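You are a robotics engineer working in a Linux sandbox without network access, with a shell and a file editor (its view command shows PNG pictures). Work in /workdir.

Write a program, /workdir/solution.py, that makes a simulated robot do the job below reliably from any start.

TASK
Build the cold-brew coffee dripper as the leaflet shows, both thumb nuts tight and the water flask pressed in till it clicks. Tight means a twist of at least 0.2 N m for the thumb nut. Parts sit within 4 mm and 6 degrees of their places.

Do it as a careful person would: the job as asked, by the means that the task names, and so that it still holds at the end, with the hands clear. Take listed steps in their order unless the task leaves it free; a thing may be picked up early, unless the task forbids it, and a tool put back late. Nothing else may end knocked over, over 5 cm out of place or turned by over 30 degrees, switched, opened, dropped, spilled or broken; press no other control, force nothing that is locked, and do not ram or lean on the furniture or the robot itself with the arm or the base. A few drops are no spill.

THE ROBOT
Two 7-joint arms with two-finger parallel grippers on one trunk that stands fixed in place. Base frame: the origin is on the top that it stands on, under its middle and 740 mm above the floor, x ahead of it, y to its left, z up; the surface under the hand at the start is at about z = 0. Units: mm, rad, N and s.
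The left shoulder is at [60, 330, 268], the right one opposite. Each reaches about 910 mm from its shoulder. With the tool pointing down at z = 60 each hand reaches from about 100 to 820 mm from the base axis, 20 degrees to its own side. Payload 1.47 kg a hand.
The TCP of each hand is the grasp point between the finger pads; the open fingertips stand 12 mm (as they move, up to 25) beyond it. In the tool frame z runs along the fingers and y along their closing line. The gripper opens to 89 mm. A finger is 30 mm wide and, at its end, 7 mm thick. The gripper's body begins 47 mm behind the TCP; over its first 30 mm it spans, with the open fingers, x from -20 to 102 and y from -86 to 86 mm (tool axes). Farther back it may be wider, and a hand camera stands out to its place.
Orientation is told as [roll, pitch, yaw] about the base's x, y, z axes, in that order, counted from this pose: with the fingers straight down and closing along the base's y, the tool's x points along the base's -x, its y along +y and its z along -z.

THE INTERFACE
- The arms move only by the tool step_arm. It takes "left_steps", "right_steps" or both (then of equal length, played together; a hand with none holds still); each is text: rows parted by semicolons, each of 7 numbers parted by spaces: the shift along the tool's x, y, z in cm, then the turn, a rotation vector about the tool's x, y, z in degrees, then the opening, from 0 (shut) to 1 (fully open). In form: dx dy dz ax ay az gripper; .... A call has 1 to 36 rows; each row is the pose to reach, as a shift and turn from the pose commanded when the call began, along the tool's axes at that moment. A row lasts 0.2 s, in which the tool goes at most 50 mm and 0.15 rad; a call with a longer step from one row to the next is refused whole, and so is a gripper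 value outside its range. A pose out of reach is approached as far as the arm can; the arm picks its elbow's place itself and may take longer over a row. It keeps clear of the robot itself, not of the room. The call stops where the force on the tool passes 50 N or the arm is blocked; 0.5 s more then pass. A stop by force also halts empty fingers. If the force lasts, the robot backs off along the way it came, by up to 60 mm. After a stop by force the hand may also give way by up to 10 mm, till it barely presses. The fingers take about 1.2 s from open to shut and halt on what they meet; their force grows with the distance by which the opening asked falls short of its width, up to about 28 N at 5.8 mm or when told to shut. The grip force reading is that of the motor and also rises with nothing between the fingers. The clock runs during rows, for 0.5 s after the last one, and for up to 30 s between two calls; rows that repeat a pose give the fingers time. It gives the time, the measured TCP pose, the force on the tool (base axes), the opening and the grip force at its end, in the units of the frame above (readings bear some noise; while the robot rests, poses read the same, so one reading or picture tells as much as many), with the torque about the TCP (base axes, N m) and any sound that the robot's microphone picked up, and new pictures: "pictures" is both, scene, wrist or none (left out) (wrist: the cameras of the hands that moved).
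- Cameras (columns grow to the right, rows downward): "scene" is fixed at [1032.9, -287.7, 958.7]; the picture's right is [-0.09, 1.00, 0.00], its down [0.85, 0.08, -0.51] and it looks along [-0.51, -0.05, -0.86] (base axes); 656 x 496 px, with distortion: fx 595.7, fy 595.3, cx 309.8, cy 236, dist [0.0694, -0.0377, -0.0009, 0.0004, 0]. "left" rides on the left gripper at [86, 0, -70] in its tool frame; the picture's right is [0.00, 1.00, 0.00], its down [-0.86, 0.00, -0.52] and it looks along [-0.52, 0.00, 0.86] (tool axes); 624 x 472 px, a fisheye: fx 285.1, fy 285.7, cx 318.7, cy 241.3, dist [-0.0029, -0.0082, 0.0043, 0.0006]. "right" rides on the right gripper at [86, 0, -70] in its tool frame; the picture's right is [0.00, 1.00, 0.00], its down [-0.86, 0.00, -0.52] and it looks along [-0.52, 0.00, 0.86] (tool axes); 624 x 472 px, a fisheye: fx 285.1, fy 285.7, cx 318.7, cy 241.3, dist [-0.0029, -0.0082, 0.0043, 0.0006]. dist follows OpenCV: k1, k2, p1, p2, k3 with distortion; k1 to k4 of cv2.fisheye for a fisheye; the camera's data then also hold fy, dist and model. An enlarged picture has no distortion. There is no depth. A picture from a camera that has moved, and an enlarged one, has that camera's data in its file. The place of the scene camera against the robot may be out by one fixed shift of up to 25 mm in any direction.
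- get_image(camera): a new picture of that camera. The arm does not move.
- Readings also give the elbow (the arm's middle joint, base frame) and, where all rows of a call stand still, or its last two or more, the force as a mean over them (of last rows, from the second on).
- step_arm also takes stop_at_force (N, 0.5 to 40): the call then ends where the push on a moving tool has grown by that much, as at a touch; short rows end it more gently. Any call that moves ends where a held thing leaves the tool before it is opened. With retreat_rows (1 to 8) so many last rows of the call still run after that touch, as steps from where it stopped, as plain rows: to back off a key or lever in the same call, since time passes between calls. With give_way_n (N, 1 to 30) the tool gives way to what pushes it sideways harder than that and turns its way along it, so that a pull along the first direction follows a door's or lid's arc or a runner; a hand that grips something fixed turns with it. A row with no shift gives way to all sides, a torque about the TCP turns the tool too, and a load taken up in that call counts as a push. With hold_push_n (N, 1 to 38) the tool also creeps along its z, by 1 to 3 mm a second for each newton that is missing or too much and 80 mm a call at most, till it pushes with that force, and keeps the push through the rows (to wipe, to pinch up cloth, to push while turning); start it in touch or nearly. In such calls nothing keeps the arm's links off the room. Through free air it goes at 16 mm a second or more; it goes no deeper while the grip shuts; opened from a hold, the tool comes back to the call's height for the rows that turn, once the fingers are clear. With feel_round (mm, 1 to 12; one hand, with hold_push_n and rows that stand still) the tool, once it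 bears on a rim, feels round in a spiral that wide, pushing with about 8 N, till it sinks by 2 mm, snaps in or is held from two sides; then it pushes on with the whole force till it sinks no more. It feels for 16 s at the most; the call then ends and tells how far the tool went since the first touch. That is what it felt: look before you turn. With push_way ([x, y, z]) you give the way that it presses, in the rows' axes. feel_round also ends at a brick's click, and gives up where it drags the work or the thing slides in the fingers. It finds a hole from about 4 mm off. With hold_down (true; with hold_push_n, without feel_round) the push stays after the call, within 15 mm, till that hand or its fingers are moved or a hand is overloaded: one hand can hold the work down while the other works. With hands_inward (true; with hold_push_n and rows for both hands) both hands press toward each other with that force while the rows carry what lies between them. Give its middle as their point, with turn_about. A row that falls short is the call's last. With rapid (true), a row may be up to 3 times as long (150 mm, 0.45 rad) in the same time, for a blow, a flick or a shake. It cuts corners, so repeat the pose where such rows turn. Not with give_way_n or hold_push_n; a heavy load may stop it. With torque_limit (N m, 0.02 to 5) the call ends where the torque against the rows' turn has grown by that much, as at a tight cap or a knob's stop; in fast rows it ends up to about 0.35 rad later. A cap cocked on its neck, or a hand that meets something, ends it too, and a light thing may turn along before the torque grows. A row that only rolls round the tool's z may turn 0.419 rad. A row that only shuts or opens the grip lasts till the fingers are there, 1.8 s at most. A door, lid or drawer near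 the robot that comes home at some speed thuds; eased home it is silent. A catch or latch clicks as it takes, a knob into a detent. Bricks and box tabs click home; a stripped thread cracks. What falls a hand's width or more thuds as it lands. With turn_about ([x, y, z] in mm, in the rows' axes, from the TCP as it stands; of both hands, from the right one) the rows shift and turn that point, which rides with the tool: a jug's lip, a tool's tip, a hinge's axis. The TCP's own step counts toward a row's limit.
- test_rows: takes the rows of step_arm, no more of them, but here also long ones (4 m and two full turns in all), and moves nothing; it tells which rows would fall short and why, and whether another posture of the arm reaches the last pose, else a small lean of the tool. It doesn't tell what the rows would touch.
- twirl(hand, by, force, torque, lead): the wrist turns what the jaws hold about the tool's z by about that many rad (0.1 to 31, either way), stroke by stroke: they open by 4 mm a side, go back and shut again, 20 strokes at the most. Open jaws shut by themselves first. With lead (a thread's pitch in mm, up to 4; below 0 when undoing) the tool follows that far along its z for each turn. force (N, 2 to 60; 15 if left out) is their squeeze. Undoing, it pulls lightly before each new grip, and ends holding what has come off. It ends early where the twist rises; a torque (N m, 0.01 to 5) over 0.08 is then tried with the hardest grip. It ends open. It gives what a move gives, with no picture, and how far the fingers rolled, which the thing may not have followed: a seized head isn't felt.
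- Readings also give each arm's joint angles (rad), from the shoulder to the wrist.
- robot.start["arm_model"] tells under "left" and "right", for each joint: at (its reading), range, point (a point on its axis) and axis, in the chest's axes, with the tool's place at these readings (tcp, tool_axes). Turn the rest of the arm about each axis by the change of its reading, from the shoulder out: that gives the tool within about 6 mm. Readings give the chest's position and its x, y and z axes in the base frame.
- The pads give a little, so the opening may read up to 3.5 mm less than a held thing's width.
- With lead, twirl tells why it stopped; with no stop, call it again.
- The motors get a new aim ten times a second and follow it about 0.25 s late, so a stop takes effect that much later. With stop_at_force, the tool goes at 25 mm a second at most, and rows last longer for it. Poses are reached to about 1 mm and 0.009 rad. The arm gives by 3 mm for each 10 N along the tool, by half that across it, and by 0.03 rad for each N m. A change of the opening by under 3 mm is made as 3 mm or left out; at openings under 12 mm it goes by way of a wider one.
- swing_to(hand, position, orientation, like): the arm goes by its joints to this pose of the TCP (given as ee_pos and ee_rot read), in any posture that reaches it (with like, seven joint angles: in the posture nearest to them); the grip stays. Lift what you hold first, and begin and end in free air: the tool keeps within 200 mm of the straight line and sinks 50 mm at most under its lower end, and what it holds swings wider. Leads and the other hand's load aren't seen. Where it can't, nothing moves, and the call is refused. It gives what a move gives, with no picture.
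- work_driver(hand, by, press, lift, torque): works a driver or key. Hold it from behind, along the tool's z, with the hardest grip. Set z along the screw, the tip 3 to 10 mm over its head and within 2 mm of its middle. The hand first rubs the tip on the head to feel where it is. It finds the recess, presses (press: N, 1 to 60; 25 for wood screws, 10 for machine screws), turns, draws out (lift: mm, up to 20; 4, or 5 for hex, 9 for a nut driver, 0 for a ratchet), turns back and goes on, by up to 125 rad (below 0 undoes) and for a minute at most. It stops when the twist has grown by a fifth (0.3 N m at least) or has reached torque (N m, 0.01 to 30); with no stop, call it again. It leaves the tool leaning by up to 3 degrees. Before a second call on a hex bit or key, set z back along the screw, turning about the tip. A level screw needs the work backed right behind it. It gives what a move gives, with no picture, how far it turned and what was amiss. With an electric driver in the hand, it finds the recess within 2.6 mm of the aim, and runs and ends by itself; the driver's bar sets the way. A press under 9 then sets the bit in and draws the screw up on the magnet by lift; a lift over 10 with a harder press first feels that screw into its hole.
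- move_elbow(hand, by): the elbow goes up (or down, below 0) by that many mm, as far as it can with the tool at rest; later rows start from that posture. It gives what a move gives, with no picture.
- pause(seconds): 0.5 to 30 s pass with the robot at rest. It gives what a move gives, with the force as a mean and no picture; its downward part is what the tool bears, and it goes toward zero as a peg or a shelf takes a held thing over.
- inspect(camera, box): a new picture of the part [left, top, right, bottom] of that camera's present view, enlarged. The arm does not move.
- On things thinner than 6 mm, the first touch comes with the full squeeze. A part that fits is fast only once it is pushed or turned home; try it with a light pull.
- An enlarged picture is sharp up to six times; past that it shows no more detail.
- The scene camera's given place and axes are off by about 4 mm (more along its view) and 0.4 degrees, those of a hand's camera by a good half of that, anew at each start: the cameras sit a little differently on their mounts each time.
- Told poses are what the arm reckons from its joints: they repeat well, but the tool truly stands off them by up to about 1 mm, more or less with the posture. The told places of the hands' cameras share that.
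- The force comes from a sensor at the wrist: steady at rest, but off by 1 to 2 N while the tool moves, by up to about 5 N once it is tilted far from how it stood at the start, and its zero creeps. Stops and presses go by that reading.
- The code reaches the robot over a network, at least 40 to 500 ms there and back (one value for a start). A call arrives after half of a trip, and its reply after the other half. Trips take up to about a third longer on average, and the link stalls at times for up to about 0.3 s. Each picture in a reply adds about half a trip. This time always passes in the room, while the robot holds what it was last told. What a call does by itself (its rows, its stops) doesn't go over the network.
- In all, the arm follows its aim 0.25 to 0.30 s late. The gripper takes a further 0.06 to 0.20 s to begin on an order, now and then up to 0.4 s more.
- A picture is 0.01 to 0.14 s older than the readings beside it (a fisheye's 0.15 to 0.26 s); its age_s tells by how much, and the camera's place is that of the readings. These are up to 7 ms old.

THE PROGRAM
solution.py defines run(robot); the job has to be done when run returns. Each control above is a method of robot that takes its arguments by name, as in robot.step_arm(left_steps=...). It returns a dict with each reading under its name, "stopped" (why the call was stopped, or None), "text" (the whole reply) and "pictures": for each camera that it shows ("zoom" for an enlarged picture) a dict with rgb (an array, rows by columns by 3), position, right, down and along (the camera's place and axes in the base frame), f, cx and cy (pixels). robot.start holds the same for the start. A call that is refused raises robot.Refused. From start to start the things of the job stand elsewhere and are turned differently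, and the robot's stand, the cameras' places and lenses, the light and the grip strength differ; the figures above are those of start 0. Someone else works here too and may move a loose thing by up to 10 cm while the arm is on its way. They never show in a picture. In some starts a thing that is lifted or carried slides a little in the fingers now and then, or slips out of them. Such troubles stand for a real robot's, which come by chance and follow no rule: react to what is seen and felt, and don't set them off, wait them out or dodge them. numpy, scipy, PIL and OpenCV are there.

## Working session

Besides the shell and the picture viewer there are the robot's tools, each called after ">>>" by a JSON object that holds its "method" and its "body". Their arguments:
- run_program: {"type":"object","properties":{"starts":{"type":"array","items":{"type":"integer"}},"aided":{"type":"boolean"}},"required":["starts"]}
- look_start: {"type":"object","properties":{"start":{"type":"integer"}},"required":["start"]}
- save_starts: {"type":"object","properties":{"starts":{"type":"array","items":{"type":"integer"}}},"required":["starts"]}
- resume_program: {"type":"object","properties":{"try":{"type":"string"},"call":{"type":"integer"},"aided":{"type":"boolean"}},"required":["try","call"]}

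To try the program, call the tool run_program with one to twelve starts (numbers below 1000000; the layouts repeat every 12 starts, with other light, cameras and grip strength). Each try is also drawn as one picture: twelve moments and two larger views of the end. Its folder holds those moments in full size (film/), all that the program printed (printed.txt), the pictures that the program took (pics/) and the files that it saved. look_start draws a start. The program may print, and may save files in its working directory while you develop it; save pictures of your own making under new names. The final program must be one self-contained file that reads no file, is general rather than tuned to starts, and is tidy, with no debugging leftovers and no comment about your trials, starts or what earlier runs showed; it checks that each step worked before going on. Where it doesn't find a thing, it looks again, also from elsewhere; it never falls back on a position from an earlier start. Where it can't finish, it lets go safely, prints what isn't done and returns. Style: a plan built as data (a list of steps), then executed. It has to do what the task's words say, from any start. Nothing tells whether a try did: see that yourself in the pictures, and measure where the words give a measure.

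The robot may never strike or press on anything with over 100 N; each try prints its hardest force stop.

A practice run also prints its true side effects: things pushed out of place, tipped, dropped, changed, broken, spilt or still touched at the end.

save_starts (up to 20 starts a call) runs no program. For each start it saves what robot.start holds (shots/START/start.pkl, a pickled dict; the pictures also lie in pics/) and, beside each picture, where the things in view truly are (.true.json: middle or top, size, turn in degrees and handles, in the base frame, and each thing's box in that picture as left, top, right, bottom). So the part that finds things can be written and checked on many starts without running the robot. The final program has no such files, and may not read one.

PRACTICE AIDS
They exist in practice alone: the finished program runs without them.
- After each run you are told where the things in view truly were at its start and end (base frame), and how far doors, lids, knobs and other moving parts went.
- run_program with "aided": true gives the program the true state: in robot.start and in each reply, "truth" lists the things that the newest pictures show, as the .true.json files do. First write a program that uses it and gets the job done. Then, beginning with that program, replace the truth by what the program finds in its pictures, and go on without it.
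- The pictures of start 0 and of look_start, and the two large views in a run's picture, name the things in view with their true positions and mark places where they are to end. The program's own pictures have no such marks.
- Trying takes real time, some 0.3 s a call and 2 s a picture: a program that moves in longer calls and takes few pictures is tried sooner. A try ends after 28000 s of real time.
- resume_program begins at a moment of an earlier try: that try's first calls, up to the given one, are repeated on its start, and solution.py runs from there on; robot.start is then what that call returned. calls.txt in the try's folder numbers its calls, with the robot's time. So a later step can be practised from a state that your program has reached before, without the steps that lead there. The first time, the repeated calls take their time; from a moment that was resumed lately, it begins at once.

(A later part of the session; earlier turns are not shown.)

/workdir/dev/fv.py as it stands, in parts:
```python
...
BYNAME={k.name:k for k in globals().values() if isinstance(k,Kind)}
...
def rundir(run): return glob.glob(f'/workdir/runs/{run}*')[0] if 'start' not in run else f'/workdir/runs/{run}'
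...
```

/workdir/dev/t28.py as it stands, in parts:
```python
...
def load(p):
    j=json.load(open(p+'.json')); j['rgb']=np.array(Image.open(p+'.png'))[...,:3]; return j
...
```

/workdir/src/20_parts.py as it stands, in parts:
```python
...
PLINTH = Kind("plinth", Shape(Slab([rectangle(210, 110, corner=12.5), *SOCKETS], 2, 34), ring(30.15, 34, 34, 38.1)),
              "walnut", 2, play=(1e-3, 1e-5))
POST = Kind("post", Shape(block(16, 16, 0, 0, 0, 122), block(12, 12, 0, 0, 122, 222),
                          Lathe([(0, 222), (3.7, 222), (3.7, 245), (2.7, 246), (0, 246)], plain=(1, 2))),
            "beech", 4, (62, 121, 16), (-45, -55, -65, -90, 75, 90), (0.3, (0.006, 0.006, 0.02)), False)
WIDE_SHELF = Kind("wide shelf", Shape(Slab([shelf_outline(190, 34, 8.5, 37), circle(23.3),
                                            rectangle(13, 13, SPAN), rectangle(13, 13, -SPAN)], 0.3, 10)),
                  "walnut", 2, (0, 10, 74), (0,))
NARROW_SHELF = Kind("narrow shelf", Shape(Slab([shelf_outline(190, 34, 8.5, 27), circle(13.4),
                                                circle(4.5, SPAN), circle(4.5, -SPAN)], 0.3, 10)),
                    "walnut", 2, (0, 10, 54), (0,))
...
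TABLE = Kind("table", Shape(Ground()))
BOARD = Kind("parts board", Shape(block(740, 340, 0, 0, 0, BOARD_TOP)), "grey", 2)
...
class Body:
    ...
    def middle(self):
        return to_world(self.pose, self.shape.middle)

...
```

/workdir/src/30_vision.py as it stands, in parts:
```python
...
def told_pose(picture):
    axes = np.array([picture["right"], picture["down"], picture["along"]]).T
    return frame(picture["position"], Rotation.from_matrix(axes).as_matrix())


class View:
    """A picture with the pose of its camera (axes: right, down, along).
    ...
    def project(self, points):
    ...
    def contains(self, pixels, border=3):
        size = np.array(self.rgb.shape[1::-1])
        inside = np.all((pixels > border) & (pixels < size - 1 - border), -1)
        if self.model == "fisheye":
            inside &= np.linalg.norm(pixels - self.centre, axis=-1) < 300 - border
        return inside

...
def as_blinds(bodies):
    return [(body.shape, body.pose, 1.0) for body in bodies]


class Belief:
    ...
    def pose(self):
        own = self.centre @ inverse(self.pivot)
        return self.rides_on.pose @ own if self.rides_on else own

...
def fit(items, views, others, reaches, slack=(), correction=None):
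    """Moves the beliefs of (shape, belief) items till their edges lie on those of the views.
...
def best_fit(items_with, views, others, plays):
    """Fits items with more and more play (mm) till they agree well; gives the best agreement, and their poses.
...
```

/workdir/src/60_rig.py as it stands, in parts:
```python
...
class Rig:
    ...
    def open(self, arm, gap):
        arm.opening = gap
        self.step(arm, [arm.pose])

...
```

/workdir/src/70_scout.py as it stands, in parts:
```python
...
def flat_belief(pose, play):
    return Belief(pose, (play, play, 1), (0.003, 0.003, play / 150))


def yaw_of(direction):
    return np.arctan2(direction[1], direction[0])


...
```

```bash
cd /workdir && for f in runs/02[4-9]_*/log.txt runs/03*/log.txt; do grep -H -B3 "SETBACK.*slipped" $f | cut -c6-210 | sed 's/log.txt//' ; done | grep -v "^--" | head -90
```

```text
026_start43/-   [554] t1324 step_arm r {'right_steps': 9, 'stop_at_force': 6} -> [96.3, -205.7, 46.0] F[-0.5, -0.2, 0.4] g45.5  
026_start43/-   [555] t1325 step_arm r {'right_steps': 1} -> [96.3, -205.5, 46.0] F[-0.7, -0.2, 0.5] g19.5  
026_start43/-   [556] t1327 step_arm r {'right_steps': 5, 'stop_at_force': 15} -> [96.4, -205.1, 81.2] F[-0.4, -0.1, 0.4] g0.0 stopped in row 4 (right hand): the held thing left the tool 
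026_start43/:SETBACK the lid slipped out of the fingers 
026_start69/-   [310] t644 step_arm r {'right_steps': 9, 'stop_at_force': 6} -> [147.8, 159.3, 42.5] F[-0.3, 0.2, -0.7] g80.3  
026_start69/-   [311] t646 step_arm r {'right_steps': 1} -> [147.5, 159.2, 42.2] F[-0.3, 0.1, -0.5] g54.7  
026_start69/-   [312] t649 step_arm r {'right_steps': 5, 'stop_at_force': 15} -> [147.4, 159.6, 92.1] F[-0.3, 0.1, -0.8] g22.1 stopped in row 5 (right hand): the held thing left the tool 
026_start69/:SETBACK the grounds glass slipped out of the fingers 

026_start69/-   [444] t881 step_arm r {'right_steps': 5, 'stop_at_force': 15} -> [193.9, 154.5, 109.3] F[-0.4, 0.0, -1.8] g54.7  
026_start69/-  fit#70 track_held grounds glass | 0.88 p0.3 [-0.4 -0.4 -0.2] [ 0. -0. -0.]
026_start69/-   [447] t884 swing_to r {} -> [306.7, 85.6, 210.8] F[7.0, -2.4, 7.1] g22.4 stopped (right hand): the held thing left the tool 
026_start69/:SETBACK the grounds glass slipped out of the fingers 
027_start54/-   [447] t1035 step_arm r {'right_steps': 5, 'stop_at_force': 15} -> [475.5, -177.1, 92.6] F[0.1, -0.4, -0.6] g27.1  
027_start54/-  fit#110 track_held thumb nut | 0.90 p0.3 [-0.3 -0.1 -0.4] [-0.3 -0.  -0. ]
027_start54/-   [450] t1038 swing_to r {} -> [450.6, -161.9, 106.0] F[-0.3, -0.4, 0.3] g0.0 stopped (right hand): the held thing left the tool 
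027_start54/:SETBACK the thumb nut slipped out of the fingers 
027_start65/-   [295] t591 step_arm r {'right_steps': 9, 'stop_at_force': 6} -> [508.5, -397.0, 36.9] F[-0.1, -0.4, 0.1] g88.8  
027_start65/-   [296] t593 step_arm r {'right_steps': 1} -> [508.5, -397.1, 37.2] F[-0.4, -0.5, 0.5] g73.2  
027_start65/-   [297] t595 step_arm r {'right_steps': 5, 'stop_at_force': 15} -> [508.1, -397.1, 76.9] F[0.0, -0.4, 0.2] g46.4 stopped in row 5 (right hand): the held thing left the tool 
027_start65/:SETBACK the wide shelf slipped out of the fingers 
027_start74/-   [271] t536 step_arm r {'right_steps': 9, 'stop_at_force': 6} -> [508.9, -395.6, 35.9] F[-0.1, 0.7, -0.8] g88.8  
027_start74/-   [272] t538 step_arm r {'right_steps': 1} -> [508.9, -395.7, 36.2] F[-0.2, 0.4, -0.6] g73.1  
027_start74/-   [273] t541 step_arm r {'right_steps': 5, 'stop_at_force': 15} -> [508.2, -395.6, 86.0] F[-0.3, 0.9, -0.7] g42.8 stopped in row 5 (right hand): the held thing left the tool 
027_start74/:SETBACK the wide shelf slipped out of the fingers 

027_start74/-   [499] t1082 step_arm r {'right_steps': 9, 'stop_at_force': 6} -> [715.2, -286.3, 33.0] F[-0.5, 0.7, -0.6] g53.1  
027_start74/-   [500] t1084 step_arm r {'right_steps': 1} -> [715.2, -286.4, 33.1] F[-0.7, 0.4, -0.5] g27.1  
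027_start74/-   [501] t1086 step_arm r {'right_steps': 5, 'stop_at_force': 15} -> [714.4, -286.1, 72.5] F[-0.9, 0.4, -0.7] g0.0 stopped in row 5 (right hand): the held thing left the tool 
027_start74/:SETBACK the thumb nut slipped out of the fingers 
027_start81/-   [786] t1955 step_arm r {'right_steps': 9, 'stop_at_force': 6} -> [613.8, -269.3, 41.8] F[0.8, 0.3, 0.1] g53.2  
027_start81/-   [787] t1957 step_arm r {'right_steps': 1} -> [613.7, -269.0, 41.9] F[0.8, 0.4, 0.3] g26.8  
027_start81/-   [788] t1958 step_arm r {'right_steps': 5, 'stop_at_force': 15} -> [614.5, -269.2, 64.8] F[1.0, 0.2, 0.2] g0.0 stopped in row 3 (right hand): the held thing left the tool 
027_start81/:SETBACK the thumb nut slipped out of the fingers 

027_start81/-   [843] t2081 step_arm r {'right_steps': 9, 'stop_at_force': 6} -> [473.1, -177.0, 42.7] F[0.9, -0.1, -0.2] g53.2  
027_start81/-   [844] t2083 step_arm r {'right_steps': 1} -> [473.3, -177.2, 42.8] F[1.1, -0.5, 0.5] g27.1  
027_start81/-   [845] t2086 step_arm r {'right_steps': 5, 'stop_at_force': 15} -> [473.6, -177.0, 90.5] F[0.7, -0.4, 0.0] g0.0 stopped in row 5 (right hand): the held thing left the tool 
027_start81/:SETBACK the thumb nut slipped out of the fingers 

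027_start81/-   [876] t2146 step_arm r {'right_steps': 9, 'stop_at_force': 6} -> [470.7, -177.6, 43.1] F[1.1, 0.1, -0.1] g52.8  
027_start81/-   [877] t2148 step_arm r {'right_steps': 1} -> [470.4, -177.7, 42.9] F[1.0, -0.2, 0.1] g27.1  
027_start81/-   [878] t2150 step_arm r {'right_steps': 5, 'stop_at_force': 15} -> [470.7, -178.3, 69.5] F[1.1, -0.3, 0.0] g0.0 stopped in row 3 (right hand): the held thing left the tool 
027_start81/:SETBACK the thumb nut slipped out of the fingers 
029_start92/-   [262] t555 step_arm r {'right_steps': 9, 'stop_at_force': 6} -> [508.3, -396.8, 37.8] F[-0.2, -0.5, 0.4] g88.7  
029_start92/-   [263] t557 step_arm r {'right_steps': 1} -> [508.3, -396.8, 37.8] F[0.3, -0.3, 0.7] g73.1  
029_start92/-   [264] t559 step_arm r {'right_steps': 5, 'stop_at_force': 15} -> [508.6, -396.3, 81.2] F[-0.2, -0.5, -0.2] g55.8 stopped in row 5 (right hand): the held thing left the tool 
029_start92/:SETBACK the wide shelf slipped out of the fingers 
029_start95/-   [563] t1466 step_arm r {'right_steps': 9, 'stop_at_force': 6} -> [78.6, -106.5, 52.2] F[-0.1, 0.8, -0.4] g46.0  
029_start95/-   [564] t1468 step_arm r {'right_steps': 1} -> [78.7, -106.1, 52.4] F[0.1, 0.9, -0.1] g19.6  
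029_start95/-   [565] t1471 step_arm r {'right_steps': 5, 'stop_at_force': 15} -> [79.0, -106.3, 102.7] F[-0.1, 0.6, -0.2] g0.0 stopped in row 5 (right hand): the held thing left the tool 
029_start95/:SETBACK the lid slipped out of the fingers 
030_start97/-   [400] t860 step_arm r {'right_steps': 9, 'stop_at_force': 6} -> [262.0, -85.2, 69.5] F[-0.4, 0.5, 0.1] g80.3  
030_start97/-   [401] t862 step_arm r {'right_steps': 1} -> [262.2, -84.8, 69.9] F[-0.1, 0.7, 0.5] g54.7  
030_start97/-   [402] t865 step_arm r {'right_steps': 5, 'stop_at_force': 15} -> [261.5, -84.6, 119.1] F[-0.1, 0.3, 0.1] g22.4 stopped in row 5 (right hand): the held thing left the tool 
030_start97/:SETBACK the grounds glass slipped out of the fingers 
030_start98/-   [274] t679 step_arm r {'right_steps': 9, 'stop_at_force': 6} -> [508.9, -395.4, 39.0] F[-0.3, 0.0, 0.5] g88.8  
030_start98/-   [275] t682 step_arm r {'right_steps': 1} -> [508.9, -395.3, 39.3] F[0.3, 0.2, 0.8] g73.6  
030_start98/-   [276] t684 step_arm r {'right_steps': 5, 'stop_at_force': 15} -> [509.5, -395.6, 82.2] F[0.4, 0.1, 0.3] g22.8 stopped in row 5 (right hand): the held thing left the tool 
030_start98/:SETBACK the wide shelf slipped out of the fingers 
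031_start116/-   [302] t670 step_arm r {'right_steps': 9, 'stop_at_force': 6} -> [233.4, -168.3, 70.0] F[-0.9, -0.3, -0.5] g80.2  
031_start116/-   [303] t672 step_arm r {'right_steps': 1} -> [233.4, -168.0, 70.0] F[-0.7, -0.4, 0.0] g54.7  
031_start116/-   [304] t676 step_arm r {'right_steps': 8, 'stop_at_force': 15} -> [233.3, -168.7, 147.5] F[-1.1, -0.5, -0.1] g22.8 stopped in row 8 (right hand): the held thing left the tool 
031_start116/:SETBACK the grounds glass slipped out of the fingers 
033_start124/-   [273] t550 step_arm r {'right_steps': 9, 'stop_at_force': 6} -> [509.4, -395.3, 37.2] F[-0.1, 0.0, 0.2] g88.8  
033_start124/-   [274] t552 step_arm r {'right_steps': 1} -> [509.4, -395.5, 37.5] F[0.0, 0.0, 0.5] g73.1  
033_start124/-   [275] t554 step_arm r {'right_steps': 5, 'stop_at_force': 15} -> [509.3, -396.4, 87.0] F[0.2, 0.0, 0.3] g59.1 stopped in row 5 (right hand): the held thing left the tool 
033_start124/:SETBACK the wide shelf slipped out of the fingers 

033_start124/-   [543] t1307 step_arm r {'right_steps': 9, 'stop_at_force': 6} -> [176.8, 118.3, 56.0] F[-0.4, -0.2, 0.5] g67.2  
033_start124/-   [544] t1308 step_arm r {'right_steps': 1} -> [177.2, 118.6, 56.2] F[-0.7, -0.2, 0.5] g40.9  
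033_start124/-   [545] t1310 step_arm r {'right_steps': 5, 'stop_at_force': 15} -> [176.7, 118.4, 80.3] F[-0.6, 0.0, 0.4] g3.6 stopped in row 3 (right hand): the held thing left the tool 
033_start124/:SETBACK the valve slipped out of the fingers 
033_start128/-   [469] t1129 step_arm r {'right_steps': 9, 'stop_at_force': 6} -> [515.7, -73.4, 34.8] F[-0.3, 0.1, 0.3] g53.3  
033_start128/-   [470] t1130 step_arm r {'right_steps': 1} -> [515.4, -73.2, 34.5] F[-0.2, 0.1, 0.7] g26.8  
033_start128/-   [471] t1133 step_arm r {'right_steps': 5, 'stop_at_force': 15} -> [515.9, -73.3, 84.8] F[-0.7, 0.0, 0.4] g0.0 stopped in row 5 (right hand): the held thing left the tool 
033_start128/:SETBACK the thumb nut slipped out of the fingers 
```

```bash
cd /workdir && ls -la runs/033_start128 | head -20; ls runs/033_start128/pics | wc -l; ls runs/033_start128/pics | sed -n '400,406p'; awk 'NR>=996 && NR<=1283' runs/033_start128/log.txt | grep -v "alikes\|fit#" | sed "s/swing_to //; s/{} -> //; s/g88.9//" | cut -c1-120 | awk 'NR%1==0' | head -5
```

```text
total 109840
drwxr-xr-x   4 agent agent     4096 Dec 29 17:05 .
drwxr-xr-x 123 agent agent     4096 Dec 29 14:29 ..
-rw-r--r--   1 agent agent    87095 Jan  1  1970 calls.txt
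drwxr-xr-x   2 agent agent     4096 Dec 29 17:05 film
-rw-r--r--   1 agent agent  1407752 Jan  1  1970 film.png
-rw-r--r--   1 agent agent 36534613 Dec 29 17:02 fits.pkl
-rw-r--r--   1 agent agent   237981 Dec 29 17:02 log.txt
drwxr-xr-x   2 agent agent    69632 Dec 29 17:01 pics
-rw-r--r--   1 agent agent     1486 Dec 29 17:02 printed.txt
-rw-r--r--   1 agent agent   130053 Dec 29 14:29 solution.py
-rw-r--r--   1 agent agent 73977358 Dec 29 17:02 views.pkl
2196
1561_right.png
1565_right.json
1565_right.png
1568_right.json
1568_right.png
156_zoom.json
156_zoom.png
SETBACK can't find the thumb nut 
===== set in the second nut
   [1443] t3217 r [565.6, -24.3, 239.7] F[0.2, 0.5, 1.3]   
   [1446] t3221 r [453.0, -24.5, 239.3] F[0.2, 0.5, 1.5]   
   [1449] t3228 r [432.7, -157.8, 281.1] F[0.2, 0.5, 1.3]   
```

```bash
cd /workdir/dev && cat > t53.py <<'E'
"""when did the plinth move in 033_start128"""
from fv import *
import json,re,unittest.mock as _m
G=best_fit.__globals__; G["LOG"]=_m.MagicMock()
run='033_start128'; d=rundir(run)
F=L(d+'/fits.pkl'); e=F[107]; bodies=[Body(BYNAME[n],p) for n,p in e['bodies']]; del F
pl=[b for b in bodies if b.kind is PLINTH][0]
T={int(l.split()[0]):float(l.split()[1]) for l in open(d+'/calls.txt') if l[0].isdigit()}
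from PIL import Image
drip=[b for b in bodies if b.kind in (PLINTH,WIDE_SHELF,NARROW_SHELF,POST)]
for n in sorted(int(f.split('/')[-1].split('_')[0]) for f in glob.glob(d+'/pics/*_right.png')):
    if not 3100<T.get(n,0)<4000: continue
    j=json.load(open(f'{d}/pics/{n}_right.json')); j['rgb']=np.array(Image.open(f'{d}/pics/{n}_right.png').convert('RGB'))
    j.setdefault('f',j.get('fx'))
    v=View(j,told_pose(j))
    if not v.contains(v.project(pl.middle[None]),60)[0]: continue
    b=flat_belief(pl.pose,15)
    ag=fit([(PLINTH.shape,b)],[v],as_blinds([x for x in bodies if x is not pl and x.kind not in (TABLE,BOARD)]),(30,20,12,8,5,3,2))
    print(n,T[n],'%.2f'%ag,b.pose[:3,3].round(),np.degrees(yaw_of(b.pose[:3,0])).round())
E
python3 t53.py 2>&1 | tail -70
```

```text
1396 3101.4 0.60 [ 352. -267.   12.] 135.0
1399 3106.8 0.59 [ 352. -266.   12.] 135.0
1403 3111.3 0.62 [ 352. -266.   12.] 135.0
1416 3165.2 0.64 [ 355. -269.   12.] 135.0
1420 3171.9 0.60 [ 355. -271.   13.] 135.0
1423 3175.8 0.33 [ 361. -269.   12.] 140.0
1440 3209.8 0.51 [ 351. -269.   12.] 135.0
1443 3217.3 0.48 [ 352. -271.   12.] 135.0
1446 3221.4 0.72 [ 350. -267.   12.] 135.0
1453 3234.2 0.50 [ 355. -270.   12.] 135.0
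1456 3242.4 0.60 [ 355. -269.   12.] 135.0
1469 3262.5 0.64 [ 349. -269.   12.] 135.0
1517 3340.5 0.68 [ 349. -269.   12.] 136.0
1520 3345.8 0.65 [ 352. -272.   12.] 135.0
1526 3353.6 0.63 [ 352. -266.   12.] 135.0
1532 3365.3 0.63 [ 355. -268.   11.] 135.0
1538 3392.3 0.59 [ 356. -270.   12.] 135.0
1541 3395.4 0.65 [ 349. -269.   12.] 135.0
1544 3402.1 0.67 [ 349. -269.   12.] 135.0
1547 3407.7 0.66 [ 350. -269.   12.] 135.0
1550 3411.3 0.60 [ 350. -270.   12.] 135.0
1556 3418.1 0.62 [ 355. -269.   12.] 135.0
1561 3425.1 0.94 [ 355. -267.   11.] 135.0
1574 3451.3 0.60 [ 353. -272.   12.] 135.0
1577 3458.1 0.40 [ 353. -273.   12.] 133.0
1581 3462.2 0.57 [ 352. -266.   12.] 135.0
1584 3468.5 0.63 [ 352. -266.   12.] 135.0
1588 3497.1 0.60 [ 352. -266.   12.] 135.0
1602 3523.6 0.69 [ 355. -269.   12.] 135.0
1606 3534.7 0.63 [ 355. -271.   13.] 135.0
1609 3543.1 0.36 [ 361. -273.   12.] 137.0
1625 3573.9 0.35 [ 351. -275.   12.] 131.0
1628 3577.9 0.36 [ 347. -262.   12.] 145.0
1631 3585.1 0.39 [ 348. -267.   12.] 130.0
1638 3596.4 0.35 [ 350. -269.   12.] 133.0
1641 3600.0 0.28 [ 354. -264.   12.] 126.0
1651 3619.5 0.28 [ 341. -275.   12.] 139.0
1654 3622.8 0.42 [ 330. -283.   12.] 149.0
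1700 3696.9 0.34 [ 339. -276.   12.] 137.0
1703 3700.2 0.29 [ 348. -272.   12.] 142.0
1709 3707.8 0.64 [ 332. -282.   12.] 150.0
1715 3717.8 0.30 [ 343. -273.   13.] 140.0
1721 3748.7 0.31 [ 349. -270.   12.] 138.0
1724 3756.8 0.73 [ 329. -284.   12.] 150.0
1727 3759.4 0.32 [ 338. -273.   12.] 141.0
1730 3768.6 0.27 [ 340. -271.   12.] 137.0
1733 3777.9 0.32 [ 342. -269.   12.] 135.0
1739 3789.3 0.32 [ 348. -268.   12.] 133.0
1744 3795.1 0.31 [ 341. -258.   12.] 144.0
1757 3814.7 0.33 [ 346. -272.   12.] 133.0
1760 3817.5 0.38 [ 349. -265.   12.] 134.0
1764 3846.1 0.40 [ 348. -260.   12.] 130.0
1767 3850.3 0.36 [ 354. -260.   12.] 128.0
1771 3860.3 0.35 [ 351. -260.   12.] 125.0
1784 3899.0 0.30 [ 356. -267.   12.] 134.0
1789 3912.2 0.35 [ 349. -267.   12.] 145.0
1792 3920.8 0.36 [ 356. -258.   12.] 141.0
1815 3963.9 0.36 [ 342. -273.   12.] 135.0
1818 3966.9 0.35 [ 347. -261.   12.] 145.0
1821 3975.2 0.33 [ 352. -270.   12.] 129.0
1828 3985.1 0.30 [ 352. -267.   12.] 134.0
1831 3988.2 0.32 [ 347. -265.   12.] 133.0
```

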